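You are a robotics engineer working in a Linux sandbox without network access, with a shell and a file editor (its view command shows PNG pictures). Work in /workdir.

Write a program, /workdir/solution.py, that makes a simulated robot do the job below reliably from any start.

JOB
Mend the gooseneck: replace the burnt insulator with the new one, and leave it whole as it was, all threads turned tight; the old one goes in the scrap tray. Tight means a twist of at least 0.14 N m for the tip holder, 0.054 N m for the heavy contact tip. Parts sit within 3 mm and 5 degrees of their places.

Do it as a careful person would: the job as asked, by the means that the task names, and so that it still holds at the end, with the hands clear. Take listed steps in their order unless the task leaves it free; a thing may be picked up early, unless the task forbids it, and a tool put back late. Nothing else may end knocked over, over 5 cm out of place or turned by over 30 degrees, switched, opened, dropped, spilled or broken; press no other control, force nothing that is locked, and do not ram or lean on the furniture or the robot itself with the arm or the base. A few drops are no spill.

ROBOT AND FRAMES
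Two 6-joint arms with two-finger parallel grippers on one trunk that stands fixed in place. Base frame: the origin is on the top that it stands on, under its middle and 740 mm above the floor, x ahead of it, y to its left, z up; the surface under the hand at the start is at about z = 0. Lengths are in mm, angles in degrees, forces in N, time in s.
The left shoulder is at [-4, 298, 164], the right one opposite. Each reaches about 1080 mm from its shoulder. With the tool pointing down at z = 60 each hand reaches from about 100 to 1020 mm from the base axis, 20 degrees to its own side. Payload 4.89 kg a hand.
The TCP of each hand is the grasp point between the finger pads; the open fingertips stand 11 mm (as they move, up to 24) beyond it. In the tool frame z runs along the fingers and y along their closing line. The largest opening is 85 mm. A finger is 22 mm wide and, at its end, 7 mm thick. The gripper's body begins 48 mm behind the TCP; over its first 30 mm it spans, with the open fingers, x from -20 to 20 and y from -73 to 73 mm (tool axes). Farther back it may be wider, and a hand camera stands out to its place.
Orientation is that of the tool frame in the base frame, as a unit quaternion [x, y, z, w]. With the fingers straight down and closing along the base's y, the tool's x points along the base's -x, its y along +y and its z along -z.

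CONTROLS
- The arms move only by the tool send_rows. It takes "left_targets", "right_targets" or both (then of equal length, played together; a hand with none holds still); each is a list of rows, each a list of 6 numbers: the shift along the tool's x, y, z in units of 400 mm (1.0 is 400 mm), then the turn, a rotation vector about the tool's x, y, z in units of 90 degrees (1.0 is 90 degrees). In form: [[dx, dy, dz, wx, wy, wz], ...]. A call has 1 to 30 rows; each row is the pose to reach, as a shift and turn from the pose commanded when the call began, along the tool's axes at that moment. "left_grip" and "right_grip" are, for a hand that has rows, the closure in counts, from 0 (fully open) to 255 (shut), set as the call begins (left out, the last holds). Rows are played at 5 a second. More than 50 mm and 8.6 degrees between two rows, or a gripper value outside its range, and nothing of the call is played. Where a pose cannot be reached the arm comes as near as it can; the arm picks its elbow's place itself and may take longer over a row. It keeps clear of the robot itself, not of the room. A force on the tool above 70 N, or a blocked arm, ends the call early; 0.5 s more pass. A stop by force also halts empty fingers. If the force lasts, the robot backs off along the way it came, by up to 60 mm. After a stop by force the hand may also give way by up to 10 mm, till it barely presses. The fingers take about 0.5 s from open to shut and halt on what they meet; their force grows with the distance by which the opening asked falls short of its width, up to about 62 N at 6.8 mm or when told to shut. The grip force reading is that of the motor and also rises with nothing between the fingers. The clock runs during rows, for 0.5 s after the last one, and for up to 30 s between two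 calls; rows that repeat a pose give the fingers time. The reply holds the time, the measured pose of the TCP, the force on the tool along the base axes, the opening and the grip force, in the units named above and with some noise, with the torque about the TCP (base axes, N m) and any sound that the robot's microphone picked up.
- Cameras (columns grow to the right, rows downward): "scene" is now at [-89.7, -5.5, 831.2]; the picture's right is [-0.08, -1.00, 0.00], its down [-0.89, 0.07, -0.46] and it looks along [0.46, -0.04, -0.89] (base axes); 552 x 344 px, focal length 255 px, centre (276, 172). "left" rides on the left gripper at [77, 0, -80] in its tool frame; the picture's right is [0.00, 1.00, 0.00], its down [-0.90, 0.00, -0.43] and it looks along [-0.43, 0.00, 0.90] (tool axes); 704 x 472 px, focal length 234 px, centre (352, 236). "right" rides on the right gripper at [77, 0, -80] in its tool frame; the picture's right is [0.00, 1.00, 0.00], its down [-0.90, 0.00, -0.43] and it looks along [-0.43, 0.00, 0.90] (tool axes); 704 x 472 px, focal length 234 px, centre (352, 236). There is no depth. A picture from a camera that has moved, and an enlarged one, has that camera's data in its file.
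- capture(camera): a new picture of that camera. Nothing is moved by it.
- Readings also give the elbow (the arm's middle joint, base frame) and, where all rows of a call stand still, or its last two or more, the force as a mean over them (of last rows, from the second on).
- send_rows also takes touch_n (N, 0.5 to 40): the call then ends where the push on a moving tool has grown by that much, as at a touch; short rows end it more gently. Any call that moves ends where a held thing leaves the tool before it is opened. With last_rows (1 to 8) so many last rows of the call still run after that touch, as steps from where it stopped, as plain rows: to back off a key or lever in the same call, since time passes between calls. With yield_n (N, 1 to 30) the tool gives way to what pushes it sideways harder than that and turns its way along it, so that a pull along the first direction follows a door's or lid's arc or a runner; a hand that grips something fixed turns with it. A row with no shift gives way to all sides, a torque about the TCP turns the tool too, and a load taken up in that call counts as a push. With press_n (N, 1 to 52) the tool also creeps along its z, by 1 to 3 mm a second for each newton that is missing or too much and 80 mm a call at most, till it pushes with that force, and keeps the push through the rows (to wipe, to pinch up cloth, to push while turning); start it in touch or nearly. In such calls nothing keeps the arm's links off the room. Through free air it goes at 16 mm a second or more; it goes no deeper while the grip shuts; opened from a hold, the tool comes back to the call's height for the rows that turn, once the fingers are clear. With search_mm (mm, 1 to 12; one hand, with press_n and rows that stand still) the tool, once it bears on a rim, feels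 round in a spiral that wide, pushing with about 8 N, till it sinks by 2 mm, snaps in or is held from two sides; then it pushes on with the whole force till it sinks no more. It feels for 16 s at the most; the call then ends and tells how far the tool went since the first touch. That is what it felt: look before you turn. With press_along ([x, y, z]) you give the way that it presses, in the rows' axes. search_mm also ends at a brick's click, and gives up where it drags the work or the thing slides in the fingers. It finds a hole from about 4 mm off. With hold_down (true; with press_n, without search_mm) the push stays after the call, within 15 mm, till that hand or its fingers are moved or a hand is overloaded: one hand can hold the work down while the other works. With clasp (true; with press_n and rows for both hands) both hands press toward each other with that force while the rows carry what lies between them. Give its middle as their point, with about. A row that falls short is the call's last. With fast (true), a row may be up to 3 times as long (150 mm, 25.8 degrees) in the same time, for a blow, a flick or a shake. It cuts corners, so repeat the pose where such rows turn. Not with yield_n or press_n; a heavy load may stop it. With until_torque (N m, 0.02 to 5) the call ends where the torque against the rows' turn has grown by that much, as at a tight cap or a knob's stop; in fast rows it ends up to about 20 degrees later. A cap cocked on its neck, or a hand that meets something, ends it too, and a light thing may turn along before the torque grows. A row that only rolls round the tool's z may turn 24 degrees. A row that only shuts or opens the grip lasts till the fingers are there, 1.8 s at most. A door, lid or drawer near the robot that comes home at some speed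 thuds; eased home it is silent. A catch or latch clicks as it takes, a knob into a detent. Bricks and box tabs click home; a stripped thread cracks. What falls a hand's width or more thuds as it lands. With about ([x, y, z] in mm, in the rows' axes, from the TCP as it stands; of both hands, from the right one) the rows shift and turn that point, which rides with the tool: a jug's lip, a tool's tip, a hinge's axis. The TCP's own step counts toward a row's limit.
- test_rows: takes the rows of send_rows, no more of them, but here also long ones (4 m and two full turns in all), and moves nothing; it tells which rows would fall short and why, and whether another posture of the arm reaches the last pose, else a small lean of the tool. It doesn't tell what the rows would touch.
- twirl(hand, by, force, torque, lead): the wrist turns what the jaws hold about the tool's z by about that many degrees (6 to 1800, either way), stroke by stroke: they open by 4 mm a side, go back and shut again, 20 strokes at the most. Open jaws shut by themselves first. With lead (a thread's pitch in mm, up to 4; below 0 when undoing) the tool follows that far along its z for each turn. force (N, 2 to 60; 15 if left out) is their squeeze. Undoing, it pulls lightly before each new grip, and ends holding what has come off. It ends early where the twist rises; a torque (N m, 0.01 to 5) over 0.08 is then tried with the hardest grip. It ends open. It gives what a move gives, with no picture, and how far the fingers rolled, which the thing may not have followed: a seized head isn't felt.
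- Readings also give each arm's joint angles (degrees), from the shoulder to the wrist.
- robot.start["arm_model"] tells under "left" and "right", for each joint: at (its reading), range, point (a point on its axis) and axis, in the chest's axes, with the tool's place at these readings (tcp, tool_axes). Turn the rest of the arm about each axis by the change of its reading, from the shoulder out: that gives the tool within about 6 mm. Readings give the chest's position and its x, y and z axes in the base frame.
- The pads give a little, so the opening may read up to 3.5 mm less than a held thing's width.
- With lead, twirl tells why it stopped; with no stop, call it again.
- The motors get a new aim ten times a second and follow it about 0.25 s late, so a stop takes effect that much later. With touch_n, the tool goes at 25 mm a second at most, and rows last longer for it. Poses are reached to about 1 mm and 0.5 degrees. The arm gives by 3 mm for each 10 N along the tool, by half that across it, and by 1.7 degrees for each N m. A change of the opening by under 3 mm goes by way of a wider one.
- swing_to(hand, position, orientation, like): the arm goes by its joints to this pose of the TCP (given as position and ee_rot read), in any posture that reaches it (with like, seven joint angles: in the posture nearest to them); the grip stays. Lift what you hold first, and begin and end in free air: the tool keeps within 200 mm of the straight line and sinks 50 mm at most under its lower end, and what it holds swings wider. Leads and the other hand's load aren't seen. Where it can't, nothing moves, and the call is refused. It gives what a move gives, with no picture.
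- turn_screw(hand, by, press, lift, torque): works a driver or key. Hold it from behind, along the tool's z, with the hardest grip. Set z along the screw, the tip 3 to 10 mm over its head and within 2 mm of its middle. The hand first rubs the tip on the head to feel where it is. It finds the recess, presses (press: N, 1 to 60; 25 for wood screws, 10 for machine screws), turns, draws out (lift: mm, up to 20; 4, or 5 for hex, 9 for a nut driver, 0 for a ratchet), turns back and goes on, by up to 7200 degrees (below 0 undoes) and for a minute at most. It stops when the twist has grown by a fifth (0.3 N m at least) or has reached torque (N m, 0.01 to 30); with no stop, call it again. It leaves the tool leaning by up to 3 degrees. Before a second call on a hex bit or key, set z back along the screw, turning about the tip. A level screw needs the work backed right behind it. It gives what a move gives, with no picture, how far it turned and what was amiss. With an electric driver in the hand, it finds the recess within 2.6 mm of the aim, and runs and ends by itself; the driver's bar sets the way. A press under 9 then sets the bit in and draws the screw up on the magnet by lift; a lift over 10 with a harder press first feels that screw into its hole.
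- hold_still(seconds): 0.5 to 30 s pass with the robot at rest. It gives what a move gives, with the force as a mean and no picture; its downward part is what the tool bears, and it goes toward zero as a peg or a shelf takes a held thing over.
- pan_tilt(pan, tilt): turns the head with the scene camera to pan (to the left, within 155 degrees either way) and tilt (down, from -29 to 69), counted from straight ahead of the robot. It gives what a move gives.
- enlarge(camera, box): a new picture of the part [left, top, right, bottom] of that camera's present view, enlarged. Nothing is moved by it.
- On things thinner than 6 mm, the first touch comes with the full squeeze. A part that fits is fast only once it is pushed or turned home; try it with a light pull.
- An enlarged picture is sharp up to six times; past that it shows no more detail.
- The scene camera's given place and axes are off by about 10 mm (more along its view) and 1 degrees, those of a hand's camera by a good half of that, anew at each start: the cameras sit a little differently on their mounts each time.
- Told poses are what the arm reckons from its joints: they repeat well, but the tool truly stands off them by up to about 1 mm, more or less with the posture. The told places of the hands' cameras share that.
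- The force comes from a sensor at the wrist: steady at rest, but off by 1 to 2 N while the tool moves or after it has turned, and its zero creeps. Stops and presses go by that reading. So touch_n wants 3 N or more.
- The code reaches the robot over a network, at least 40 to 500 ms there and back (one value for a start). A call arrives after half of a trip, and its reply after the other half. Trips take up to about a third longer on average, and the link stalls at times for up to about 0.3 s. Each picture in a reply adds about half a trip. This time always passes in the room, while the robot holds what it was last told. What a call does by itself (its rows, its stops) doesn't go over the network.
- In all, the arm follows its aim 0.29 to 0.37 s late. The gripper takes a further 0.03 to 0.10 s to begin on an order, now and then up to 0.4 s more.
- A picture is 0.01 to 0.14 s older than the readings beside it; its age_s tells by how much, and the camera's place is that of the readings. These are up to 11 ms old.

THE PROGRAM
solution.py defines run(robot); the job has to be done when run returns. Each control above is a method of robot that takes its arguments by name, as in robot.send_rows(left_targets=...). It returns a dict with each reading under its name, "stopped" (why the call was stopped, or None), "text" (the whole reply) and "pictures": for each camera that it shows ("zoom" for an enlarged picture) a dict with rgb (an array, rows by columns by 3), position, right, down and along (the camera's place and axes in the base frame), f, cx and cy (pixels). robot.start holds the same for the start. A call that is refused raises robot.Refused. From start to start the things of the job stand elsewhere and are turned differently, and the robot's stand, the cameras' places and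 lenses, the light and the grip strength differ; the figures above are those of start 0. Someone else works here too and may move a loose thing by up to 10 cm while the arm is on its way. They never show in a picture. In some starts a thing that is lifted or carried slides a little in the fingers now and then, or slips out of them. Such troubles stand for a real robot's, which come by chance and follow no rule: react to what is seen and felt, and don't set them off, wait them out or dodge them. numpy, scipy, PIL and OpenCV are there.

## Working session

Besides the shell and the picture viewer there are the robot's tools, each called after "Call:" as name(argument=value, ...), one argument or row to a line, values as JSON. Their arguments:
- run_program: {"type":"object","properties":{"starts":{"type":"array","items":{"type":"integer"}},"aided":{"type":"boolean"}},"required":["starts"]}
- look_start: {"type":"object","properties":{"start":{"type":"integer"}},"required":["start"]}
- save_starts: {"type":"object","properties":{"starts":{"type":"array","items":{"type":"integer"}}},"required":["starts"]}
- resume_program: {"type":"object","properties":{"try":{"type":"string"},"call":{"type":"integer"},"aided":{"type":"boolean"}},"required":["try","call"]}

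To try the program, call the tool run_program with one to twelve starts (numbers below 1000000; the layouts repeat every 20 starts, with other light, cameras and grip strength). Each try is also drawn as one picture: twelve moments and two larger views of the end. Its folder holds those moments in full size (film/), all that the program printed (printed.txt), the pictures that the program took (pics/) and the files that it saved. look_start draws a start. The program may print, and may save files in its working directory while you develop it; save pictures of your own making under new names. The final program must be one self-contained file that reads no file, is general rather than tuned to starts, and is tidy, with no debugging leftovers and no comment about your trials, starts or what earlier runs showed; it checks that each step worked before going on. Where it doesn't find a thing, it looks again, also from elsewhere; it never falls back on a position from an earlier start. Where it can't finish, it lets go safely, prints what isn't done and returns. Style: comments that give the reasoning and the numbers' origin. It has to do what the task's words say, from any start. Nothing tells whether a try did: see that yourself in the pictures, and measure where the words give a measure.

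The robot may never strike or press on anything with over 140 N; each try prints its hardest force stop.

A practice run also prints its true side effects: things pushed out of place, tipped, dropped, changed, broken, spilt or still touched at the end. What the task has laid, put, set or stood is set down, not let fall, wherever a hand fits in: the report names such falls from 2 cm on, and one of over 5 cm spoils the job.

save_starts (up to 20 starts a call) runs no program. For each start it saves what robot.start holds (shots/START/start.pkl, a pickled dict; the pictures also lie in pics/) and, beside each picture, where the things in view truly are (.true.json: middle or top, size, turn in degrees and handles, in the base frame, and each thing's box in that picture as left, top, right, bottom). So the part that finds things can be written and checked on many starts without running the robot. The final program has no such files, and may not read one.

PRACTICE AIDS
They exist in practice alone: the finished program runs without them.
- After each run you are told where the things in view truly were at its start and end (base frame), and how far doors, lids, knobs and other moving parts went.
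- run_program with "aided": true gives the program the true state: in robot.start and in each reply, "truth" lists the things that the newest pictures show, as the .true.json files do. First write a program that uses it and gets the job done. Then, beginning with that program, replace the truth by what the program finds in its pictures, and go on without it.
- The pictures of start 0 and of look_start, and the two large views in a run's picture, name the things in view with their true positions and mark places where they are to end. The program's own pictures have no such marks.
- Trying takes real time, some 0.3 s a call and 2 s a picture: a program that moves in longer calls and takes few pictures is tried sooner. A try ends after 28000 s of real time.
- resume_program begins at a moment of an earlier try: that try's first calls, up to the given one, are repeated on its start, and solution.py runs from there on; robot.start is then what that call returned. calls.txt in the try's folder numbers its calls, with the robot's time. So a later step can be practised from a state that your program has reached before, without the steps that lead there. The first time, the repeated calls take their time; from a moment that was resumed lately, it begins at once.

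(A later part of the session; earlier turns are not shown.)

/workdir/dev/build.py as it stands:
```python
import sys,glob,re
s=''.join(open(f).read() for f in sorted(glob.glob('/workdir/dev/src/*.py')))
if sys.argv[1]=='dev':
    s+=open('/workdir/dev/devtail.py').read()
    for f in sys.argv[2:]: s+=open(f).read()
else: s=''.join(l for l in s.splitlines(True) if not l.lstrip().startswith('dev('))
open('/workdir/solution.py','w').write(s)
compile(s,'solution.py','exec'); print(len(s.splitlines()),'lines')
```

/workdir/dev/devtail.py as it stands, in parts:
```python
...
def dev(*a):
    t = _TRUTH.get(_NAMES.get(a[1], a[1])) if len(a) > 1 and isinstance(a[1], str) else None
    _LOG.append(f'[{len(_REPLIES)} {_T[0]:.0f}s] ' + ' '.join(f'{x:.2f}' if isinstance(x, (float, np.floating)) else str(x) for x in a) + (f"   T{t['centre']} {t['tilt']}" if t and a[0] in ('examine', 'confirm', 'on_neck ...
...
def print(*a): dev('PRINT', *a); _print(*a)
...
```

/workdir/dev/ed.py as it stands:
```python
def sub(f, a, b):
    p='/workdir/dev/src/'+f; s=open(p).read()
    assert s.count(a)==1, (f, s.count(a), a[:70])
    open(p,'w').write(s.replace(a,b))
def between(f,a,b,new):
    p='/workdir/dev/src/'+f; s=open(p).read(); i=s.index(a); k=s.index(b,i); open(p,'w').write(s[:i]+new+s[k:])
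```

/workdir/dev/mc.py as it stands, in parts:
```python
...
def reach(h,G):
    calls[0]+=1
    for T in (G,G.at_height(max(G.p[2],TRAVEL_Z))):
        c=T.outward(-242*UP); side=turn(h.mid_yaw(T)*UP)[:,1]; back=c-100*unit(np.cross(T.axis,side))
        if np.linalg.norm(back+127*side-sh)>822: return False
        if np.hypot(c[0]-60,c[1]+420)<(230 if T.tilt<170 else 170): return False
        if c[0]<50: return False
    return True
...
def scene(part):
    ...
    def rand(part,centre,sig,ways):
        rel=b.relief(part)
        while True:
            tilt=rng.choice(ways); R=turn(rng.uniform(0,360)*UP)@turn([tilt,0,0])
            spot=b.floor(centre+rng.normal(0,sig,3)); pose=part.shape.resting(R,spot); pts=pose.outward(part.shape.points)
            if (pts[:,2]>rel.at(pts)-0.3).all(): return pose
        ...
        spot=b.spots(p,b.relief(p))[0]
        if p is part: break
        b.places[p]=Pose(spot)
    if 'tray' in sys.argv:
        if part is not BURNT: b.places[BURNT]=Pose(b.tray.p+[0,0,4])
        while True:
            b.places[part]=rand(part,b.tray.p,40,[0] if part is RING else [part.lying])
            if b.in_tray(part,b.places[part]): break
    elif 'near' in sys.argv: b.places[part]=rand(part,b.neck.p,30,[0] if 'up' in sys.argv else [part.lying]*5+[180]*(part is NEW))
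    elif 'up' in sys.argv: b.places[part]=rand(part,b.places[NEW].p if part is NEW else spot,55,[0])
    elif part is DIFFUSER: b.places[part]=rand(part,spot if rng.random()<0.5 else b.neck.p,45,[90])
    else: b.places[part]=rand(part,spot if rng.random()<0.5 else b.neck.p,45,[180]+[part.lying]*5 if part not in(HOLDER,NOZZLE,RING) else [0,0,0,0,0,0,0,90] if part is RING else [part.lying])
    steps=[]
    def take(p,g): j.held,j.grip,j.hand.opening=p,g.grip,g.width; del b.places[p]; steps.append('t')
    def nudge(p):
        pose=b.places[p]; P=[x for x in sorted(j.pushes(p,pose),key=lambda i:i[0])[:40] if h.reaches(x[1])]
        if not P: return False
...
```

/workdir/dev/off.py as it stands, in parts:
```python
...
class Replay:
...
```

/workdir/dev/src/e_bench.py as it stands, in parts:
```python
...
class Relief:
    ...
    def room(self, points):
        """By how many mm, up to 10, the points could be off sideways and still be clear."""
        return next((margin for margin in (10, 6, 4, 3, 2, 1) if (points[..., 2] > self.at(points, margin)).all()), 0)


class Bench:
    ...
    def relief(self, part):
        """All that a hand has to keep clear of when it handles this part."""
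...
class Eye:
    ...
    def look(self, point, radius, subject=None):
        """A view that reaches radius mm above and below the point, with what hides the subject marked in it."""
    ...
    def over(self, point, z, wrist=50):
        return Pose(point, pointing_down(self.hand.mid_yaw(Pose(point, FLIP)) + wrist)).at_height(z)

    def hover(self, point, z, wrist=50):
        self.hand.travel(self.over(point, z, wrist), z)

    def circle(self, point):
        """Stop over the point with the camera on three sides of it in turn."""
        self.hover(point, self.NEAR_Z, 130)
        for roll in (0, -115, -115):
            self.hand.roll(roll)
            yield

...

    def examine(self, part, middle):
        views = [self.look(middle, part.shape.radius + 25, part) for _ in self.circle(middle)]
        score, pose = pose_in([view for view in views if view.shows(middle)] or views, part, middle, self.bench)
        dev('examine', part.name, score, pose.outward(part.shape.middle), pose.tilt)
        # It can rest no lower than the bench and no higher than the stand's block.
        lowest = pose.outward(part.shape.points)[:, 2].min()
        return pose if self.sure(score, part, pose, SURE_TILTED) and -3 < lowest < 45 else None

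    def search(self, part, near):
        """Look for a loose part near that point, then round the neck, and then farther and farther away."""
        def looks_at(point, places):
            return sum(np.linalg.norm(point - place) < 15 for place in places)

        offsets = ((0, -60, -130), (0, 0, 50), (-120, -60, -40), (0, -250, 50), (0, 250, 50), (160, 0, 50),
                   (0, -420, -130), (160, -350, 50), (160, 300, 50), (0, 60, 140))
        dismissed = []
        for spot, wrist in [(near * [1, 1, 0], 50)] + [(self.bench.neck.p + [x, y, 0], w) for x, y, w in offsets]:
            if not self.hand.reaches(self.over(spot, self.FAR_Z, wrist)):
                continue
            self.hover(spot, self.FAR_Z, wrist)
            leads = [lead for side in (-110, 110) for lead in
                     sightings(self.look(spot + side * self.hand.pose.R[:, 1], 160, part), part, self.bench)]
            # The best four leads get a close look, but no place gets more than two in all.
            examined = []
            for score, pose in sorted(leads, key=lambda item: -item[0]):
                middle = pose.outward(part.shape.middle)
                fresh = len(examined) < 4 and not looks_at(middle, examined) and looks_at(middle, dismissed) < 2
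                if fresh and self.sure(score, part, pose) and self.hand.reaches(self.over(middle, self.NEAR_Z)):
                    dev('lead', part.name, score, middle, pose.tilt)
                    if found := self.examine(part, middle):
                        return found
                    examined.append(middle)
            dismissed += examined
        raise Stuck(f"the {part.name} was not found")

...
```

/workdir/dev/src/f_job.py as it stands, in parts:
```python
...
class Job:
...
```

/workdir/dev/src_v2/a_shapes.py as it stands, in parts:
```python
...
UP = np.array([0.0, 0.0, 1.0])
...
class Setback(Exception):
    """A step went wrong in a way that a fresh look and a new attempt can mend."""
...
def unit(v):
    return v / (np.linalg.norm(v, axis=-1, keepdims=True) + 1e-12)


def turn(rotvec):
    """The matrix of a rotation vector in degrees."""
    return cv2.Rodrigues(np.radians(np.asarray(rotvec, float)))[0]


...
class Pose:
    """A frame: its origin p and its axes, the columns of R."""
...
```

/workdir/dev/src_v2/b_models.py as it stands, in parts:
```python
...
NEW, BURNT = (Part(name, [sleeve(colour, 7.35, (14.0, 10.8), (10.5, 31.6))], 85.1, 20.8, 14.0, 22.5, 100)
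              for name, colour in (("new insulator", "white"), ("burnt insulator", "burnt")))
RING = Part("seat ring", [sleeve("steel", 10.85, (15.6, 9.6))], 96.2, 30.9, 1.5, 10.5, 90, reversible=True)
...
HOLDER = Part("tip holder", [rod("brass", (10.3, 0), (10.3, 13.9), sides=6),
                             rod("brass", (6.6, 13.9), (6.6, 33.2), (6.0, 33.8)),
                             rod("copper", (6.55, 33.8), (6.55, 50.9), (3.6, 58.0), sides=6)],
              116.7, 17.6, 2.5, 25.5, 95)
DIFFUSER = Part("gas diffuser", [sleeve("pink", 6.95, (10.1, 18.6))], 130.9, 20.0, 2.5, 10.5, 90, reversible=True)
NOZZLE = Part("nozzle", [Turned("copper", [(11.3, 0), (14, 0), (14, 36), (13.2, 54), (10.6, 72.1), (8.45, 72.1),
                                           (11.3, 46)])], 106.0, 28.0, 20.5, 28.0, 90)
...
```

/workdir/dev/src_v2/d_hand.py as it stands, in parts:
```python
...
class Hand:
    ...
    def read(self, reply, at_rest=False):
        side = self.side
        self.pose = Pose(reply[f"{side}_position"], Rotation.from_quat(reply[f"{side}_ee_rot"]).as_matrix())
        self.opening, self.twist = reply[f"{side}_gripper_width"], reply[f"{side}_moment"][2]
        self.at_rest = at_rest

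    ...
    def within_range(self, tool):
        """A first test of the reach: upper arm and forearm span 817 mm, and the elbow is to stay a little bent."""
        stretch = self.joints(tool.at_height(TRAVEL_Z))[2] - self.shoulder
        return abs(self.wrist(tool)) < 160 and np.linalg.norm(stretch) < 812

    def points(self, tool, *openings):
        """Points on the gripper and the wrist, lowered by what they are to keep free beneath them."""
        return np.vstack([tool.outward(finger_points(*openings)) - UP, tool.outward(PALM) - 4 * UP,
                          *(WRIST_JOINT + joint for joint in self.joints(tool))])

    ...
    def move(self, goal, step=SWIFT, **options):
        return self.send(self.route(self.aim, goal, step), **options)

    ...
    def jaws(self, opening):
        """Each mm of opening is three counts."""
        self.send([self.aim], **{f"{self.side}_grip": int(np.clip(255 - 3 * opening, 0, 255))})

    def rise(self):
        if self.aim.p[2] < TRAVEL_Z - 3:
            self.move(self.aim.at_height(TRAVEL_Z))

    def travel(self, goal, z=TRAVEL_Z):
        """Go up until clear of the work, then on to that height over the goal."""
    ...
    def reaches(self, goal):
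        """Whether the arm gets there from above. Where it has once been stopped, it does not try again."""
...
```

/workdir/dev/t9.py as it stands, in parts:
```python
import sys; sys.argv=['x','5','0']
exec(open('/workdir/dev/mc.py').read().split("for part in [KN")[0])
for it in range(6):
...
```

Call:
run_program(
  starts=[60,62,65,67,68,71,72,74],
  aided=true,
)

```text
start 60: the program ran to its end; ended at 954 s after 687 calls; force stops 0; side effects: none; picture: runs/029_start60/film.png
truly, at the start (base frame, mm): new insulator middle [387.0, -167.0, 16.0], turned -149.0 degrees; nozzle seat ring middle [300.0, -100.0, 101.0], turned -90.0 degrees; heavy contact tip middle [300.0, -100.0, 159.0], turned -90.0 degrees; long nozzle middle [300.0, -100.0, 142.0], turned -90.0 degrees; burnt insulator middle [300.0, -100.0, 101.0], turned -90.0 degrees; neck scrap top [300.0, 40.0, 4.0], turned -90.0 degrees; leaflet middle [594.0, -200.0, 133.0], turned -98.0 degrees; knurled nut middle [500.0, 195.0, 8.0], turned -90.0 degrees; rubber spacer middle [445.0, 195.0, 6.0], turned -90.0 degrees; knurled nut middle [500.0, 250.0, 8.0], turned -90.0 degrees; rubber spacer middle [445.0, 250.0, 6.0], turned -90.0 degrees; scrap tray middle [300.0, 40.0, 13.0], turned -90.0 degrees; knurled nut middle [500.0, 305.0, 8.0], turned -90.0 degrees
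truly, at the end (base frame, mm): new insulator middle [300.0, -100.0, 101.0], turned -159.0 degrees; nozzle seat ring middle [300.0, -100.0, 101.0], turned -77.0 degrees; heavy contact tip middle [300.0, -100.0, 159.0], turned 23.0 degrees; long nozzle middle [300.0, -100.0, 142.0], turned -92.0 degrees; burnt insulator middle [301.0, 39.0, 20.0], turned -90.0 degrees; neck scrap top [300.0, 40.0, 4.0], turned -90.0 degrees; scrap tray middle [300.0, 40.0, 13.0], turned -90.0 degrees; parts board middle [325.0, -250.0, 7.0], turned -90.0 degrees; leaflet middle [594.0, -200.0, 133.0], turned -98.0 degrees
Setback: test drop new insulator carry
Setback: test drop seat ring tray
The gooseneck is mended and the burnt insulator is in the scrap tray.

start 62: the program ran to its end; ended at 802 s after 582 calls; force stops 0; side effects: none; picture: runs/029_start62/film.png
truly, at the start (base frame, mm): new insulator middle [262.0, -64.0, 26.0], turned -1.0 degrees; long nozzle middle [250.0, -100.0, 142.0], turned -90.0 degrees; neck scrap top [250.0, 40.0, 4.0], turned -90.0 degrees; leaflet middle [493.0, -140.0, 133.0], turned -92.0 degrees; knurled nut middle [450.0, 195.0, 8.0], turned -90.0 degrees; rubber spacer middle [395.0, 195.0, 6.0], turned -90.0 degrees; knurled nut middle [450.0, 250.0, 8.0], turned -90.0 degrees; rubber spacer middle [395.0, 250.0, 6.0], turned -90.0 degrees
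truly, at the end (base frame, mm): new insulator middle [250.0, -100.0, 101.0], turned 86.0 degrees; nozzle seat ring middle [250.0, -100.0, 101.0], turned -96.0 degrees; heavy contact tip middle [250.0, -100.0, 159.0], turned 17.0 degrees; long nozzle middle [250.0, -101.0, 142.0], turned 147.0 degrees; burnt insulator middle [266.0, 37.0, 20.0], turned -96.0 degrees; neck scrap top [250.0, 41.0, 4.0], turned -90.0 degrees; leaflet middle [493.0, -140.0, 133.0], turned -92.0 degrees; scrap tray middle [250.0, 41.0, 13.0], turned -90.0 degrees; parts board middle [275.0, -250.0, 7.0], turned -90.0 degrees
Setback: test drop gas diffuser carry
Setback: test drop nozzle tray
The gooseneck is mended and the burnt insulator is in the scrap tray.

start 65: the program ran to its end; ended at 1126 s after 662 calls; force stops 0; side effects: none; picture: runs/029_start65/film.png
truly, at the start (base frame, mm): new insulator middle [303.0, -9.0, 24.0], turned -96.0 degrees; nozzle seat ring middle [300.0, -50.0, 101.0], turned -90.0 degrees; heavy contact tip middle [300.0, -50.0, 159.0], turned -90.0 degrees; long nozzle middle [300.0, -50.0, 142.0], turned -90.0 degrees; burnt insulator middle [300.0, -50.0, 101.0], turned -90.0 degrees; neck scrap top [300.0, 90.0, 4.0], turned -90.0 degrees; leaflet middle [553.0, -163.0, 133.0], turned -92.0 degrees; parts board middle [325.0, -200.0, 7.0], turned -90.0 degrees
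truly, at the end (base frame, mm): new insulator middle [300.0, -50.0, 101.0], turned -9.0 degrees; nozzle seat ring middle [300.0, -50.0, 101.0], turned 116.0 degrees; heavy contact tip middle [300.0, -50.0, 159.0], turned 25.0 degrees; long nozzle middle [300.0, -50.0, 142.0], turned -90.0 degrees; burnt insulator middle [303.0, 90.0, 20.0], turned 170.0 degrees; neck scrap top [300.0, 90.0, 4.0], turned -90.0 degrees; scrap tray middle [300.0, 90.0, 13.0], turned -90.0 degrees; parts board middle [325.0, -200.0, 7.0], turned -90.0 degrees; leaflet middle [553.0, -163.0, 133.0], turned -92.0 degrees
Setback: test drop new insulator tray
Setback: the seat ring is not where it was
Setback: test drop gas diffuser carry
The gooseneck is mended and the burnt insulator is in the scrap tray.

start 67: the program ran to its end; ended at 596 s after 414 calls; force stops 0; side effects: none; picture: runs/029_start67/film.png
truly, at the start (base frame, mm): new insulator middle [291.0, -97.0, 24.0], turned -74.0 degrees; nozzle seat ring middle [300.0, -50.0, 101.0], turned -90.0 degrees; heavy contact tip middle [300.0, -50.0, 159.0], turned -90.0 degrees; long nozzle middle [300.0, -50.0, 142.0], turned -90.0 degrees; burnt insulator middle [300.0, -50.0, 101.0], turned -90.0 degrees; neck scrap top [300.0, 90.0, 4.0], turned -90.0 degrees; leaflet middle [567.0, -98.0, 133.0], turned -78.0 degrees; knurled nut middle [500.0, 245.0, 8.0], turned -90.0 degrees; knurled nut middle [500.0, 300.0, 8.0], turned -90.0 degrees; rubber spacer middle [445.0, 245.0, 6.0], turned -90.0 degrees; rubber spacer middle [445.0, 300.0, 6.0], turned -90.0 degrees; knurled nut middle [500.0, 355.0, 8.0], turned -90.0 degrees; parts board middle [325.0, -200.0, 7.0], turned -90.0 degrees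; rubber spacer middle [445.0, 355.0, 6.0], turned -90.0 degrees; knurled nut middle [500.0, 410.0, 8.0], turned -90.0 degrees; rubber spacer middle [445.0, 410.0, 6.0], turned -90.0 degrees
truly, at the end (base frame, mm): new insulator middle [300.0, -50.0, 101.0], turned -149.0 degrees; nozzle seat ring middle [300.0, -51.0, 101.0], turned -100.0 degrees; gas diffuser middle [309.0, -454.0, 10.0], turned -88.0 degrees; tip holder middle [300.0, -50.0, 134.0], turned 26.0 degrees; heavy contact tip middle [300.0, -50.0, 159.0], turned 26.0 degrees; long nozzle middle [379.0, -170.0, 49.0], turned -90.0 degrees; burnt insulator middle [300.0, 89.0, 20.0], turned -90.0 degrees; neck scrap top [300.0, 90.0, 4.0], turned -90.0 degrees; scrap tray middle [300.0, 90.0, 13.0], turned -90.0 degrees; leaflet middle [567.0, -98.0, 133.0], turned -78.0 degrees; parts board middle [325.0, -200.0, 7.0], turned -90.0 degrees; rubber spacer middle [445.0, 245.0, 6.0], turned -90.0 degrees
Setback: test drop gas diffuser carry
Stopped: the gas diffuser was not found. Not done: put on the gas diffuser; put on the nozzle; see that the burnt insulator is in the scrap tray

start 68: the program ran to its end; ended at 954 s after 583 calls; force stops 0; side effects: none; picture: runs/029_start68/film.png
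truly, at the start (base frame, mm): new insulator middle [242.0, -62.0, 26.0], turned -97.0 degrees; nozzle seat ring middle [250.0, -100.0, 101.0], turned -90.0 degrees; long nozzle middle [250.0, -100.0, 142.0], turned -90.0 degrees; burnt insulator middle [250.0, -100.0, 101.0], turned -90.0 degrees; neck scrap top [250.0, 40.0, 4.0], turned -90.0 degrees; leaflet middle [546.0, -131.0, 133.0], turned -91.0 degrees; knurled nut middle [450.0, 195.0, 8.0], turned -90.0 degrees; rubber spacer middle [395.0, 195.0, 6.0], turned -90.0 degrees; knurled nut middle [450.0, 250.0, 8.0], turned -90.0 degrees; rubber spacer middle [395.0, 250.0, 6.0], turned -90.0 degrees
truly, at the end (base frame, mm): new insulator middle [250.0, -100.0, 101.0], turned -21.0 degrees; nozzle seat ring middle [249.0, -99.0, 101.0], turned -95.0 degrees; heavy contact tip middle [250.0, -100.0, 159.0], turned 136.0 degrees; long nozzle middle [251.0, -100.0, 142.0], turned -76.0 degrees; burnt insulator middle [250.0, 39.0, 20.0], turned -79.0 degrees; neck scrap top [250.0, 40.0, 4.0], turned -90.0 degrees; scrap tray middle [250.0, 40.0, 13.0], turned -90.0 degrees; parts board middle [275.0, -250.0, 7.0], turned -90.0 degrees; leaflet middle [546.0, -131.0, 133.0], turned -91.0 degrees
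Setback: the seat ring is not where it was
Setback: test drop seat ring tray
Setback: test drop tip holder carry
The gooseneck is mended and the burnt insulator is in the scrap tray.

start 71: the program ran to its end; ended at 867 s after 598 calls; force stops 0; side effects: none; picture: runs/029_start71/film.png
truly, at the start (base frame, mm): new insulator middle [285.0, -58.0, 27.0], turned 41.0 degrees; nozzle seat ring middle [300.0, -100.0, 101.0], turned -90.0 degrees; heavy contact tip middle [300.0, -100.0, 159.0], turned -90.0 degrees; long nozzle middle [300.0, -100.0, 142.0], turned -90.0 degrees; burnt insulator middle [300.0, -100.0, 101.0], turned -90.0 degrees; neck scrap top [300.0, 40.0, 4.0], turned -90.0 degrees; leaflet middle [588.0, -101.0, 133.0], turned -88.0 degrees; knurled nut middle [500.0, 195.0, 8.0], turned -90.0 degrees; rubber spacer middle [445.0, 195.0, 6.0], turned -90.0 degrees; knurled nut middle [500.0, 250.0, 8.0], turned -90.0 degrees; rubber spacer middle [445.0, 250.0, 6.0], turned -90.0 degrees; scrap tray middle [300.0, 40.0, 13.0], turned -90.0 degrees; parts board middle [325.0, -250.0, 7.0], turned -90.0 degrees; knurled nut middle [500.0, 305.0, 8.0], turned -90.0 degrees; rubber spacer middle [445.0, 305.0, 6.0], turned -90.0 degrees; fan guard middle [315.0, 275.0, 9.0], turned -90.0 degrees
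truly, at the end (base frame, mm): new insulator middle [300.0, -100.0, 101.0], turned -36.0 degrees; nozzle seat ring middle [300.0, -100.0, 101.0], turned -101.0 degrees; heavy contact tip middle [300.0, -100.0, 159.0], turned 22.0 degrees; long nozzle middle [301.0, -100.0, 142.0], turned -92.0 degrees; burnt insulator middle [270.0, 39.0, 20.0], turned -89.0 degrees; neck scrap top [300.0, 40.0, 4.0], turned -90.0 degrees; scrap tray middle [300.0, 40.0, 13.0], turned -90.0 degrees; parts board middle [325.0, -250.0, 7.0], turned -90.0 degrees; leaflet middle [588.0, -101.0, 133.0], turned -88.0 degrees
Setback: test drop new insulator carry
Setback: test drop seat ring tray
Setback: the burnt insulator is not where it was
The gooseneck is mended and the burnt insulator is in the scrap tray.

start 72: the program ran to its end; ended at 1373 s after 975 calls; force stops 0; side effects: none; picture: runs/029_start72/film.png
truly, at the start (base frame, mm): new insulator middle [264.0, -179.0, 13.0], turned -174.0 degrees; nozzle seat ring middle [300.0, -100.0, 101.0], turned -90.0 degrees; heavy contact tip middle [300.0, -100.0, 159.0], turned -90.0 degrees; long nozzle middle [300.0, -100.0, 142.0], turned -90.0 degrees; burnt insulator middle [300.0, -100.0, 101.0], turned -90.0 degrees; neck scrap top [300.0, 40.0, 4.0], turned -90.0 degrees; leaflet middle [607.0, -189.0, 133.0], turned -93.0 degrees
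truly, at the end (base frame, mm): new insulator middle [300.0, -100.0, 101.0], turned 54.0 degrees; nozzle seat ring middle [300.0, -101.0, 101.0], turned -92.0 degrees; heavy contact tip middle [300.0, -100.0, 159.0], turned 23.0 degrees; long nozzle middle [300.0, -100.0, 142.0], turned 103.0 degrees; burnt insulator middle [259.0, 7.0, 20.0], turned 153.0 degrees; neck scrap top [300.0, 39.0, 4.0], turned -90.0 degrees; scrap tray middle [300.0, 39.0, 13.0], turned -90.0 degrees; parts board middle [222.0, -281.0, 7.0], turned -88.0 degrees; leaflet middle [607.0, -189.0, 133.0], turned -93.0 degrees
Setback: test drop new insulator carry
Setback: test drop nozzle tray
The gooseneck is mended and the burnt insulator is in the scrap tray.

start 74: the program ran to its end; ended at 1487 s after 788 calls; force stops 0; side effects: none; picture: runs/029_start74/film.png
truly, at the start (base frame, mm): new insulator middle [207.0, -143.0, 16.0], turned -32.0 degrees; nozzle seat ring middle [300.0, -50.0, 101.0], turned -90.0 degrees; heavy contact tip middle [300.0, -50.0, 159.0], turned -90.0 degrees; long nozzle middle [300.0, -50.0, 142.0], turned -90.0 degrees; neck scrap top [300.0, 90.0, 4.0], turned -90.0 degrees; leaflet middle [615.0, -121.0, 133.0], turned -93.0 degrees; scrap tray middle [300.0, 90.0, 13.0], turned -90.0 degrees
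truly, at the end (base frame, mm): new insulator middle [300.0, -50.0, 101.0], turned -10.0 degrees; nozzle seat ring middle [300.0, -50.0, 101.0], turned -89.0 degrees; heavy contact tip middle [300.0, -50.0, 159.0], turned 26.0 degrees; long nozzle middle [300.0, -50.0, 142.0], turned 123.0 degrees; burnt insulator middle [303.0, 89.0, 20.0], turned 165.0 degrees; neck scrap top [303.0, 90.0, 4.0], turned -89.0 degrees; scrap tray middle [303.0, 90.0, 13.0], turned -89.0 degrees; parts board middle [326.0, -200.0, 7.0], turned -90.0 degrees; leaflet middle [615.0, -121.0, 133.0], turned -93.0 degrees
Setback: test drop new insulator carry
Setback: test drop nozzle tray
Setback: the nozzle has slipped out of the fingers
Setback: the burnt insulator is not where it was
The gooseneck is mended and the burnt insulator is in the scrap tray.
```

```bash
cd /workdir && python dev/build.py final; tail -22 runs/029_start67/log.txt | cut -c1-200; grep -H "nudge" runs/029*/log.txt | cut -c1-200; grep -n "dev(" dev/src/e_bench.py dev/src/c_vision.py | cut -c1-200; cat > /tmp/u.py <<'E'
exec(open('/workdir/dev/off.py').read())
r=Replay('029_start67'); print(Job(r).hand.shoulder)
for i in range(355,len(r.R)):
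    k,kw,x=r.R[i]; print(i+1,k,x.get('left_position'),kw.get('box'),[y[:150] for y in x if 'fall short' in y])
E
python /tmp/u.py | cut -c1-250
```

```text
1687 lines
[310 468s] tighten 0.19 -11.72 17.50
[311 469s] tighten 0.24 -13.73 17.50
[312 470s] tighten 0.29 -15.48 17.50
[321 483s] on_neck tip holder 0.85 [ 0.11  0.01 -0.25] 0.10   T[300.0, -50.0, 134.0] 0
[321 483s] STEP tighten the contact tip
[324 487s] confirm tip holder 0.80 [-0.01 -0.02  0.  ]   T[300.0, -50.0, 134.0] 0
[332 498s] tighten 0.14 104.62 11.20
[334 500s] STEP put on the gas diffuser
[336 502s] drift [-0.12  0.53 -0.3 ] [-0.05  0.1  -0.82]
[341 508s] confirm gas diffuser 0.88 [0.34 0.3  0.  ]   T[329.0, -220.0, 23.0] 0
[345 513s] confirm gas diffuser 0.90 [0.12 0.08 0.  ]   T[329.0, -220.0, 23.0] 0
[347 516s] closed gas diffuser 20.10 [-0.24 -0.1   0.75] 56.12 [ 0.  0. -1.] 0.00 36.00 [-0.    0.   26.84]
[350 521s] TESTDROP gas diffuser carry [ 309.4 -106.9  244.6]
[351 522s] heard thud [309.3, -106.9, 244.5]
[352 523s] PRINT Setback: test drop gas diffuser carry
[361 538s] cocked 0.09 0.10 20.66
[361 538s] on_neck gas diffuser 0.09 [ 0.63 -0.08  1.62] 0.87   T[309.0, -454.0, 10.0] 0
[364 544s] flat red 0.76 [300.38  91.14   0.  ]
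[365 544s] flat dark 0.93 [ 324.39 -199.74    0.  ]
[392 574s] drift [ 2.09 -0.39  0.3 ] [-0.13 -0.1   0.33]
[397 580s] drift [ 0.74 -0.21  1.4 ] [0.22 0.06 0.13]
[413 594s] PRINT Stopped: the gas diffuser was not found. Not done: put on the gas diffuser; put on the nozzle; see that the burnt insulator is in the scrap tray
runs/029_start60/log.txt:[253 340s] nudge new insulator [483.52 -90.44  51.59] [473.52 -73.12  51.59] 180.00
runs/029_start74/log.txt:[496 934s] nudge nozzle [292.64  46.91  55.02] [292.64  66.91  55.02] 180.00
runs/029_start74/log.txt:[532 1009s] nudge nozzle [305.15  56.65  53.43] [305.15  76.65  53.43] 180.00
dev/src/e_bench.py:284:        dev('cal', numbers, neck.p, np.array(matches))
dev/src/e_bench.py:297:            dev('flat', colour, score, pose and pose.p)
dev/src/e_bench.py:323:        dev('confirm', part.name, score, found.p - pose.p)
dev/src/e_bench.py:348:            dev('cocked', score, cocked[0], cocked[1].tilt)
dev/src/e_bench.py:352:        dev('on_neck', part.name, score, pose.p - neck.p - part.seat * UP, pose.tilt)
dev/src/e_bench.py:358:        dev('examine', part.name, score, pose.outward(part.shape.middle), pose.tilt)
dev/src/e_bench.py:383:                    dev('lead', part.name, score, middle, pose.tilt)
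dev/src/e_bench.py:402:            dev('in_hand', part.name, score, slid[0], *[np.r_[(tool.inverse() @ p).p - grip.p, angle_between(p.axis, -tool.axis)] for p in (pose, slid[1])])
[ 60. 420. 164.]
356 send_rows [299.5, -50.2, 244.2] None []
357 hold_still [299.5, -50.3, 244.1] None []
358 enlarge None [233, 160, 457, 311] []
359 send_rows [299.6, -50.3, 244.3] None []
360 hold_still [299.6, -50.3, 244.4] None []
361 enlarge None [233, 161, 457, 311] []
362 send_rows [299.5, -50.0, 339.8] None []
363 hold_still [299.4, -50.0, 339.6] None []
364 enlarge None [244, 52, 610, 298] []
365 enlarge None [87, 62, 447, 303] []
366 test_rows None None []
367 send_rows [309.2, -107.1, 339.4] None []
368 hold_still [309.2, -106.9, 339.5] None []
369 enlarge None [154, 82, 421, 261] []
370 enlarge None [277, 83, 544, 262] []
371 test_rows None None []
372 send_rows [298.9, -110.0, 339.5] None []
373 hold_still [299.0, -110.0, 339.5] None []
374 enlarge None [154, 82, 421, 261] []
375 enlarge None [277, 84, 544, 263] []
376 test_rows None None []
377 send_rows [299.3, -50.3, 339.4] None []
378 hold_still [299.4, -50.4, 339.3] None []
379 enlarge None [154, 83, 421, 262] []
380 enlarge None [277, 84, 544, 263] []
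381 test_rows None None []
382 send_rows [178.7, -110.0, 339.5] None []
383 hold_still [178.9, -110.0, 339.5] None []
384 enlarge None [154, 83, 420, 262] []
385 enlarge None [277, 85, 543, 263] []
386 test_rows None None []
387 send_rows [297.6, -300.0, 339.6] None []
388 hold_still [297.6, -299.9, 339.7] None []
389 enlarge None [154, 84, 421, 262] []
390 enlarge None [277, 85, 543, 264] []
391 test_rows None None ['left hand would fall short']
392 test_rows None None []
393 send_rows [298.8, 199.8, 338.3] None []
394 hold_still [299.2, 199.5, 338.6] None []
395 enlarge None [155, 83, 422, 262] []
396 enlarge None [278, 85, 545, 264] []
397 test_rows None None []
398 send_rows [460.7, -50.0, 339.6] None []
399 hold_still [460.5, -49.7, 339.8] None []
400 enlarge None [154, 81, 421, 260] []
401 enlarge None [277, 83, 544, 262] []
402 test_rows None None ['left hand would fall short']
403 test_rows None None ['left hand would fall short']
404 test_rows None None []
405 send_rows [459.5, 250.9, 340.2] None []
406 hold_still [459.6, 250.7, 340.1] None []
407 enlarge None [154, 81, 421, 261] []
408 enlarge None [277, 83, 544, 262] []
409 test_rows None None []
410 send_rows [300.8, 10.0, 340.0] None []
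411 hold_still [300.7, 10.4, 340.2] None []
412 enlarge None [156, 82, 422, 261] []
413 enlarge None [278, 84, 545, 263] []
414 send_rows [300.7, 10.4, 340.2] None []
```

```bash
cd /workdir && sed -n 352,392p dev/src/e_bench.py && cat > /tmp/p.py <<'E'
exec(open('/workdir/dev/ed.py').read())
f='e_bench.py'
sub(f,'''    def circle(self, point):
''','''    def vantage(self, point, z, wrist=50):
        """The tool's pose for a look at the point: over it or, where the arm does not get that far, short of it
        by as much as a leaning hand gains in reach. None if it is farther away still."""
        homeward = unit((self.hand.shoulder - point) * [1, 1, 0])
        tools = (self.over(point + short * homeward, z, wrist) for short in range(0, 201, 40))
        return next((tool for tool in tools if self.hand.within_range(tool) and self.hand.reaches(tool)), None)

    def circle(self, point):
''')
sub(f,'''    def examine(self, part, middle):
        views = [self.look(middle, part.shape.radius + 25, part) for _ in self.circle(middle)]
''','''    def examine(self, part, middle):
        """The part's pose if close looks show it about there, else None."""
        tool = self.vantage(middle, self.NEAR_Z)
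        if not tool:
            return None
        views = [self.look(middle, part.shape.radius + 25, part) for _ in self.circle(tool.p)]
''')
sub(f,'''            if not self.hand.reaches(self.over(spot, self.FAR_Z, wrist)):
                continue
            self.hover(spot, self.FAR_Z, wrist)
''','''            tool = self.vantage(spot, self.FAR_Z, wrist)
            if not tool:
                continue
            self.hover(tool.p, self.FAR_Z, wrist)
''')
sub(f," and self.hand.reaches(self.over(middle, self.NEAR_Z)):",":")
E
python /tmp/p.py
python - <<'E'
s=open('/workdir/dev/mc.py').read()
s=s.replace("    elif 'near' in sys.argv:","    elif 'far' in sys.argv: b.places[part]=rand(part,np.array([rng.uniform(200,450),rng.uniform(-560,-400),0]),1,[0] if part is RING else [part.lying])\n    elif 'near' in sys.argv:")
open('/workdir/dev/mc.py','w').write(s)
E
(timeout 550 python dev/mc.py 1 16 far nozzle diffuser ring > /tmp/a.txt 2>&1 & timeout 550 python dev/mc.py 2 16 far holder new > /tmp/b.txt 2>&1; wait; cat /tmp/a.txt /tmp/b.txt)
```

```text
        dev('on_neck', part.name, score, pose.p - neck.p - part.seat * UP, pose.tilt)
        return pose if score > SURE else None

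    def examine(self, part, middle):
        views = [self.look(middle, part.shape.radius + 25, part) for _ in self.circle(middle)]
        score, pose = pose_in([view for view in views if view.shows(middle)] or views, part, middle, self.bench)
        dev('examine', part.name, score, pose.outward(part.shape.middle), pose.tilt)
        # It can rest no lower than the bench and no higher than the stand's block.
        lowest = pose.outward(part.shape.points)[:, 2].min()
        return pose if self.sure(score, part, pose, SURE_TILTED) and -3 < lowest < 45 else None

    def search(self, part, near):
        """Look for a loose part near that point, then round the neck, and then farther and farther away."""
        def looks_at(point, places):
            return sum(np.linalg.norm(point - place) < 15 for place in places)

        offsets = ((0, -60, -130), (0, 0, 50), (-120, -60, -40), (0, -250, 50), (0, 250, 50), (160, 0, 50),
                   (0, -420, -130), (160, -350, 50), (160, 300, 50), (0, 60, 140))
        dismissed = []
        for spot, wrist in [(near * [1, 1, 0], 50)] + [(self.bench.neck.p + [x, y, 0], w) for x, y, w in offsets]:
            if not self.hand.reaches(self.over(spot, self.FAR_Z, wrist)):
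                continue
            self.hover(spot, self.FAR_Z, wrist)
            leads = [lead for side in (-110, 110) for lead in
                     sightings(self.look(spot + side * self.hand.pose.R[:, 1], 160, part), part, self.bench)]
            # The best four leads get a close look, but no place gets more than two in all.
            examined = []
            for score, pose in sorted(leads, key=lambda item: -item[0]):
                middle = pose.outward(part.shape.middle)
                fresh = len(examined) < 4 and not looks_at(middle, examined) and looks_at(middle, dismissed) < 2
                if fresh and self.sure(score, part, pose) and self.hand.reaches(self.over(middle, self.NEAR_Z)):
                    dev('lead', part.name, score, middle, pose.tilt)
                    if found := self.examine(part, middle):
                        return found
                    examined.append(middle)
            dismissed += examined
        raise Stuck(f"the {part.name} was not found")

    def in_hand(self, part, grip):
        """The held part's pose in the tool's frame, or None. The pads let it slide and swivel only in their own
        plane. A close view serves for small slides; a wider one follows if it has gone farther."""
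```

```bash
cd /workdir && sed -i 's/np.array(\[rng.uniform(200,450),rng.uniform(-560,-400),0\]),1,/np.array([320,-470,0]),50,/' dev/mc.py && (timeout 500 python dev/mc.py 1 12 far nozzle diffuser ring > /tmp/a.txt 2>&1 & timeout 500 python dev/mc.py 2 12 far holder new > /tmp/b.txt 2>&1; wait; cat /tmp/a.txt /tmp/b.txt)
```

```text
   [250. -50.] [  49. -409.   14.] [-0.26  0.97  0.  ] 0 no room to take t
   [250. -50.] [  44. -502.   14.] [ 0.25 -0.97  0.  ] 0 no room to take t
   [ 300. -150.] [ -29. -375.   14.] [-0.79  0.61  0.  ] 0 no room to take t
   [250. -50.] [  14. -475.   14.] [-0.  1.  0.] 0 no room to take t
nozzle {2: 4, 'fail': 4, 3: 4} 4.2s 50.25
   [ 250. -150.] [  31. -316.   10.] [-0.62  0.79  0.  ] 0 no room to take t
   [ 300. -150.] [   8. -348.   10.] [-0.65  0.76  0.  ] 0 no room to take t
   [ 250. -100.] [ 109. -405.   10.] [ 0.68 -0.74  0.  ] 0 no room to take t
   [ 300. -100.] [   2. -376.   10.] [ 0.32 -0.95  0.  ] 0 no room to take t
   [250. -50.] [  51. -431.   10.] [ 0.42 -0.91  0.  ] 0 no room to take t
gas diffuser {'fail': 5, 3: 4, 2: 3} 6.7s 42.833333333333336
   [ 250. -100.] [ 101. -366.    5.] [0. 0. 1.] 0 no room to take t
   [250. -50.] [  98. -445.    5.] [0. 0. 1.] 0 no room to take t
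   [250. -50.] [  60. -454.    5.] [0. 0. 1.] 0 no room to take t
   [250. -50.] [  -4. -519.    5.] [0. 0. 1.] 0 no room to take t
seat ring {'fail': 4, 2: 5, 1: 3} 6.6s 33.166666666666664
   [300. -50.] [   4. -381.    8.] [-0.99  0.13 -0.09] 10 no room to take t
   [ 300. -150.] [ -66. -395.    8.] [-0.93  0.34 -0.09] 0 no room to take t
   [ 250. -150.] [  84. -334.    8.] [-0.54  0.83 -0.09] 0 no room to take t
   [300. -50.] [  96. -420.    8.] [-0.03  1.   -0.09] 0 no room to take t
   [ 250. -150.] [  37. -312.    8.] [ 0.91  0.42 -0.09] 0 no room to take t
tip holder {'fail': 5, 3: 7} 6.1s 26.25
   [ 250. -150.] [  99. -422.   13.] [ 0.98  0.13 -0.17] 0 no room to take t
   [ 250. -150.] [  28. -382.   13.] [ 0.89 -0.42 -0.17] 0 no room to take t
   [300. -50.] [  42. -485.   13.] [ 0.74  0.65 -0.17] 0 no room to take t
   [250. -50.] [  55. -417.   13.] [ 0.31 -0.94 -0.17] 0 no room to take t
new insulator {3: 8, 'fail': 4} 8.8s 71.91666666666667
```

```bash
cd /workdir && cat > dev/drop4.py <<'E'


# ---- test: leave one part at the end of the reach
_plan = []
_slide = Job.slide_on
def _drop_slide_on(self, part):
    hand = self.hand
    if not _plan:
        r = np.random.default_rng(int(abs(sum(self.robot.start['pictures']['scene']['position'])) * 1000))
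        _plan.extend([r] + [(NOZZLE, DIFFUSER, HOLDER, RING, NEW)[k] for k in r.permutation(5)[:3]])
    if part in _plan[1:]:
        r = _plan[0]; _plan.remove(part)
        for _ in range(30):
            p = np.array([r.uniform(300, 400), r.uniform(-470, -420), 75])
            out = unit((p - hand.shoulder) * [1, 1, 0])
            goal = Pose(p, turn(-35 * np.cross(UP, out)) @ self.eye.over(p, 75).R)
            if hand.within_range(goal) and self.bench.relief(part).room(hand.points(goal, 50)) and hand.reaches(goal):
                hand.travel(goal); hand.move(goal)
                dev('TESTDROP', part.name, hand.pose.p)
                hand.jaws(hand.opening + 25); hand.rise(); hand.jaws(0)
                raise Setback(f'test drop {part.name} far')
    return _slide(self, part)
Job.slide_on = _drop_slide_on
E
python dev/build.py dev dev/drop4.py
```

```text
1773 lines
```

Call:
run_program(
  starts=[67,79,81,82,84,87],
  aided=true,
)

```text
start 67: the program ran to its end; ended at 920 s after 623 calls; force stops 0; side effects: neck nozzle on the floor; picture: runs/030_start67/film.png
truly, at the start (base frame, mm): new insulator middle [291.0, -97.0, 24.0], turned -74.0 degrees; nozzle seat ring middle [300.0, -50.0, 101.0], turned -90.0 degrees; heavy contact tip middle [300.0, -50.0, 159.0], turned -90.0 degrees; long nozzle middle [300.0, -50.0, 142.0], turned -90.0 degrees; burnt insulator middle [300.0, -50.0, 101.0], turned -90.0 degrees; neck scrap top [300.0, 90.0, 4.0], turned -90.0 degrees; leaflet middle [567.0, -98.0, 133.0], turned -78.0 degrees; knurled nut middle [500.0, 245.0, 8.0], turned -90.0 degrees; knurled nut middle [500.0, 300.0, 8.0], turned -90.0 degrees; rubber spacer middle [445.0, 245.0, 6.0], turned -90.0 degrees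; rubber spacer middle [445.0, 300.0, 6.0], turned -90.0 degrees; knurled nut middle [500.0, 355.0, 8.0], turned -90.0 degrees; parts board middle [325.0, -200.0, 7.0], turned -90.0 degrees; rubber spacer middle [445.0, 355.0, 6.0], turned -90.0 degrees; knurled nut middle [500.0, 410.0, 8.0], turned -90.0 degrees; rubber spacer middle [445.0, 410.0, 6.0], turned -90.0 degrees
truly, at the end (base frame, mm): new insulator middle [300.0, -50.0, 101.0], turned -154.0 degrees; nozzle seat ring middle [300.0, -50.0, 101.0], turned -63.0 degrees; gas diffuser middle [300.0, -50.0, 140.0], turned -44.0 degrees; tip holder middle [300.0, -50.0, 134.0], turned 86.0 degrees; heavy contact tip middle [300.0, -50.0, 159.0], turned 86.0 degrees; burnt insulator middle [301.0, 89.0, 20.0], turned -89.0 degrees; neck scrap top [300.0, 90.0, 4.0], turned -90.0 degrees; scrap tray middle [300.0, 90.0, 13.0], turned -90.0 degrees; leaflet middle [567.0, -98.0, 133.0], turned -78.0 degrees; parts board middle [325.0, -200.0, 7.0], turned -90.0 degrees; rubber spacer middle [445.0, 245.0, 6.0], turned -90.0 degrees
Setback: the seat ring is not where it was
Setback: test drop tip holder far
Setback: test drop gas diffuser far
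Setback: test drop nozzle far
Stopped: the nozzle was not found. Not done: put on the nozzle; see that the burnt insulator is in the scrap tray

start 79: the program ran to its end; ended at 1238 s after 770 calls; force stops 0; side effects: none; picture: runs/030_start79/film.png
truly, at the start (base frame, mm): new insulator middle [331.0, -174.0, 13.0], turned 70.0 degrees; nozzle seat ring middle [250.0, -100.0, 101.0], turned -90.0 degrees; long nozzle middle [250.0, -100.0, 142.0], turned -90.0 degrees; burnt insulator middle [250.0, -100.0, 101.0], turned -90.0 degrees; neck scrap top [250.0, 40.0, 4.0], turned -90.0 degrees; leaflet middle [545.0, -181.0, 133.0], turned -92.0 degrees
truly, at the end (base frame, mm): new insulator middle [250.0, -100.0, 101.0], turned 128.0 degrees; nozzle seat ring middle [249.0, -100.0, 101.0], turned -25.0 degrees; heavy contact tip middle [250.0, -100.0, 159.0], turned -161.0 degrees; long nozzle middle [250.0, -100.0, 142.0], turned -76.0 degrees; burnt insulator middle [252.0, 40.0, 20.0], turned -79.0 degrees; neck scrap top [250.0, 40.0, 4.0], turned -90.0 degrees; scrap tray middle [250.0, 40.0, 13.0], turned -90.0 degrees; parts board middle [275.0, -250.0, 7.0], turned -90.0 degrees; leaflet middle [545.0, -181.0, 133.0], turned -92.0 degrees
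Setback: test drop seat ring far
Setback: test drop tip holder far
Setback: the tip holder is not where it was
Setback: test drop gas diffuser far
The gooseneck is mended and the burnt insulator is in the scrap tray.

start 81: the program ran to its end; ended at 1690 s after 921 calls; force stops 0; side effects: neck insulator on the floor; picture: runs/030_start81/film.png
truly, at the start (base frame, mm): new insulator middle [234.0, -246.0, 29.0], turned 125.0 degrees; nozzle seat ring middle [300.0, -50.0, 101.0], turned -90.0 degrees; heavy contact tip middle [300.0, -50.0, 159.0], turned -90.0 degrees; long nozzle middle [300.0, -50.0, 142.0], turned -90.0 degrees; burnt insulator middle [300.0, -50.0, 101.0], turned -90.0 degrees; neck scrap top [300.0, 90.0, 4.0], turned -90.0 degrees; leaflet middle [584.0, -34.0, 133.0], turned -82.0 degrees; knurled nut middle [500.0, 245.0, 8.0], turned -90.0 degrees; rubber spacer middle [445.0, 245.0, 6.0], turned -90.0 degrees; scrap tray middle [300.0, 90.0, 13.0], turned -90.0 degrees; knurled nut middle [500.0, 300.0, 8.0], turned -90.0 degrees; rubber spacer middle [445.0, 300.0, 6.0], turned -90.0 degrees
truly, at the end (base frame, mm): new insulator middle [648.0, -698.0, -724.0], turned -76.0 degrees; nozzle seat ring middle [390.0, 90.0, 5.0], turned -89.0 degrees; heavy contact tip middle [269.0, -180.0, 56.0], turned -30.0 degrees; long nozzle middle [340.0, -180.0, 49.0], turned -90.0 degrees; burnt insulator middle [301.0, 90.0, 20.0], turned -90.0 degrees; neck scrap top [300.0, 90.0, 4.0], turned -90.0 degrees; scrap tray middle [300.0, 90.0, 13.0], turned -90.0 degrees; parts board middle [287.0, -205.0, 7.0], turned -90.0 degrees
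Setback: test drop new insulator far
Setback: left hand out of reach, approached as far as the arm can
Setback: left hand out of reach, approached as far as the arm can
Setback: left hand out of reach, approached as far as the arm can
Setback: left hand out of reach, approached as far as the arm can
Setback: left hand out of reach, approached as far as the arm can
Setback: left hand out of reach, approached as far as the arm can
Setback: left hand out of reach, approached as far as the arm can
Stopped: one step went wrong again and again. Not done: put on the new insulator; put on the seat ring; put on the tip holder; tighten the contact tip; put on the gas diffuser; put on the nozzle; see that the burnt insulator is in the scrap tray

start 82: the program ran to its end; ended at 1292 s after 950 calls; force stops 0; side effects: none; picture: runs/030_start82/film.png
truly, at the start (base frame, mm): new insulator middle [262.0, -64.0, 26.0], turned -1.0 degrees; nozzle seat ring middle [250.0, -100.0, 101.0], turned -90.0 degrees; long nozzle middle [250.0, -100.0, 142.0], turned -90.0 degrees; burnt insulator middle [250.0, -100.0, 101.0], turned -90.0 degrees; neck scrap top [250.0, 40.0, 4.0], turned -90.0 degrees; leaflet middle [493.0, -140.0, 133.0], turned -92.0 degrees; knurled nut middle [450.0, 195.0, 8.0], turned -90.0 degrees; rubber spacer middle [395.0, 195.0, 6.0], turned -90.0 degrees; knurled nut middle [450.0, 250.0, 8.0], turned -90.0 degrees; rubber spacer middle [395.0, 250.0, 6.0], turned -90.0 degrees; knurled nut middle [450.0, 305.0, 8.0], turned -90.0 degrees; scrap tray middle [250.0, 40.0, 13.0], turned -90.0 degrees; rubber spacer middle [395.0, 305.0, 6.0], turned -90.0 degrees; knurled nut middle [450.0, 360.0, 8.0], turned -90.0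 degrees; fan guard middle [265.0, 275.0, 9.0], turned -90.0 degrees
truly, at the end (base frame, mm): new insulator middle [250.0, -100.0, 101.0], turned 84.0 degrees; nozzle seat ring middle [251.0, -101.0, 101.0], turned -97.0 degrees; heavy contact tip middle [250.0, -100.0, 159.0], turned 21.0 degrees; long nozzle middle [249.0, -100.0, 142.0], turned -76.0 degrees; burnt insulator middle [251.0, 39.0, 20.0], turned -79.0 degrees; neck scrap top [250.0, 40.0, 4.0], turned -90.0 degrees; leaflet middle [493.0, -140.0, 133.0], turned -92.0 degrees; scrap tray middle [250.0, 40.0, 13.0], turned -90.0 degrees; parts board middle [275.0, -250.0, 7.0], turned -90.0 degrees
Setback: test drop new insulator far
Setback: test drop tip holder far
Setback: the tip holder is not where it was
Setback: test drop gas diffuser far
Setback: the gas diffuser is not where it was
Setback: the gas diffuser is not where it was
The gooseneck is mended and the burnt insulator is in the scrap tray.

start 84: the program ran to its end; ended at 610 s after 434 calls; force stops 0; side effects: none; picture: runs/030_start84/film.png
truly, at the start (base frame, mm): new insulator middle [147.0, -195.0, 16.0], turned -27.0 degrees; nozzle seat ring middle [250.0, -150.0, 101.0], turned -90.0 degrees; heavy contact tip middle [250.0, -150.0, 159.0], turned -90.0 degrees; long nozzle middle [250.0, -150.0, 142.0], turned -90.0 degrees; neck scrap top [250.0, -10.0, 4.0], turned -90.0 degrees; leaflet middle [502.0, -114.0, 133.0], turned -90.0 degrees; scrap tray middle [250.0, -10.0, 13.0], turned -90.0 degrees
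truly, at the end (base frame, mm): new insulator middle [318.0, -530.0, 13.0], turned 8.0 degrees; nozzle seat ring middle [339.0, -80.0, 5.0], turned -80.0 degrees; gas diffuser middle [280.0, -320.0, 23.0], turned -80.0 degrees; tip holder middle [229.0, -270.0, 30.0], turned -30.0 degrees; heavy contact tip middle [229.0, -270.0, 56.0], turned -30.0 degrees; long nozzle middle [329.0, -269.0, 49.0], turned -80.0 degrees; burnt insulator middle [249.0, -10.0, 20.0], turned -79.0 degrees; neck scrap top [250.0, -10.0, 4.0], turned -90.0 degrees; parts board middle [275.0, -300.0, 7.0], turned -90.0 degrees; leaflet middle [502.0, -114.0, 133.0], turned -90.0 degrees; scrap tray middle [250.0, -10.0, 13.0], turned -90.0 degrees
Setback: test drop new insulator far
Setback: there is no room to take the new insulator
Setback: there is no room to take the new insulator
Setback: there is no room to take the new insulator
Setback: there is no room to take the new insulator
Setback: there is no room to take the new insulator
Setback: there is no room to take the new insulator
Setback: there is no room to take the new insulator
Stopped: one step went wrong again and again. Not done: put on the new insulator; put on the seat ring; put on the tip holder; tighten the contact tip; put on the gas diffuser; put on the nozzle; see that the burnt insulator is in the scrap tray

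start 87: the program ran to its end; ended at 760 s after 444 calls; force stops 0; side effects: neck insulator on the floor; picture: runs/030_start87/film.png
truly, at the start (base frame, mm): new insulator middle [291.0, -97.0, 24.0], turned -74.0 degrees; nozzle seat ring middle [300.0, -50.0, 101.0], turned -90.0 degrees; heavy contact tip middle [300.0, -50.0, 159.0], turned -90.0 degrees; long nozzle middle [300.0, -50.0, 142.0], turned -90.0 degrees; neck scrap top [300.0, 90.0, 4.0], turned -90.0 degrees; knurled nut middle [500.0, 245.0, 8.0], turned -90.0 degrees; knurled nut middle [500.0, 300.0, 8.0], turned -90.0 degrees; rubber spacer middle [445.0, 245.0, 6.0], turned -90.0 degrees; rubber spacer middle [445.0, 300.0, 6.0], turned -90.0 degrees; knurled nut middle [500.0, 355.0, 8.0], turned -90.0 degrees; leaflet middle [567.0, -98.0, 133.0], turned -78.0 degrees; rubber spacer middle [445.0, 355.0, 6.0], turned -90.0 degrees; knurled nut middle [500.0, 410.0, 8.0], turned -90.0 degrees; rubber spacer middle [445.0, 410.0, 6.0], turned -90.0 degrees
truly, at the end (base frame, mm): new insulator middle [340.0, -1273.0, -727.0], turned -47.0 degrees; nozzle seat ring middle [390.0, 20.0, 5.0], turned -90.0 degrees; gas diffuser middle [329.0, -220.0, 23.0], turned -67.0 degrees; long nozzle middle [379.0, -170.0, 49.0], turned -90.0 degrees; burnt insulator middle [300.0, 89.0, 20.0], turned -90.0 degrees; neck scrap top [300.0, 90.0, 4.0], turned -90.0 degrees; scrap tray middle [300.0, 90.0, 13.0], turned -90.0 degrees; fan guard middle [315.0, 325.0, 9.0], turned -90.0 degrees
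Setback: test drop new insulator far
Setback: left hand out of reach, approached as far as the arm can
Setback: left hand out of reach, approached as far as the arm can
Setback: left hand out of reach, approached as far as the arm can
Setback: left hand out of reach, approached as far as the arm can
Setback: left hand out of reach, approached as far as the arm can
Setback: left hand out of reach, approached as far as the arm can
Setback: left hand out of reach, approached as far as the arm can
Stopped: one step went wrong again and again. Not done: put on the new insulator; put on the seat ring; put on the tip holder; tighten the contact tip; put on the gas diffuser; put on the nozzle; see that the burnt insulator is in the scrap tray
```

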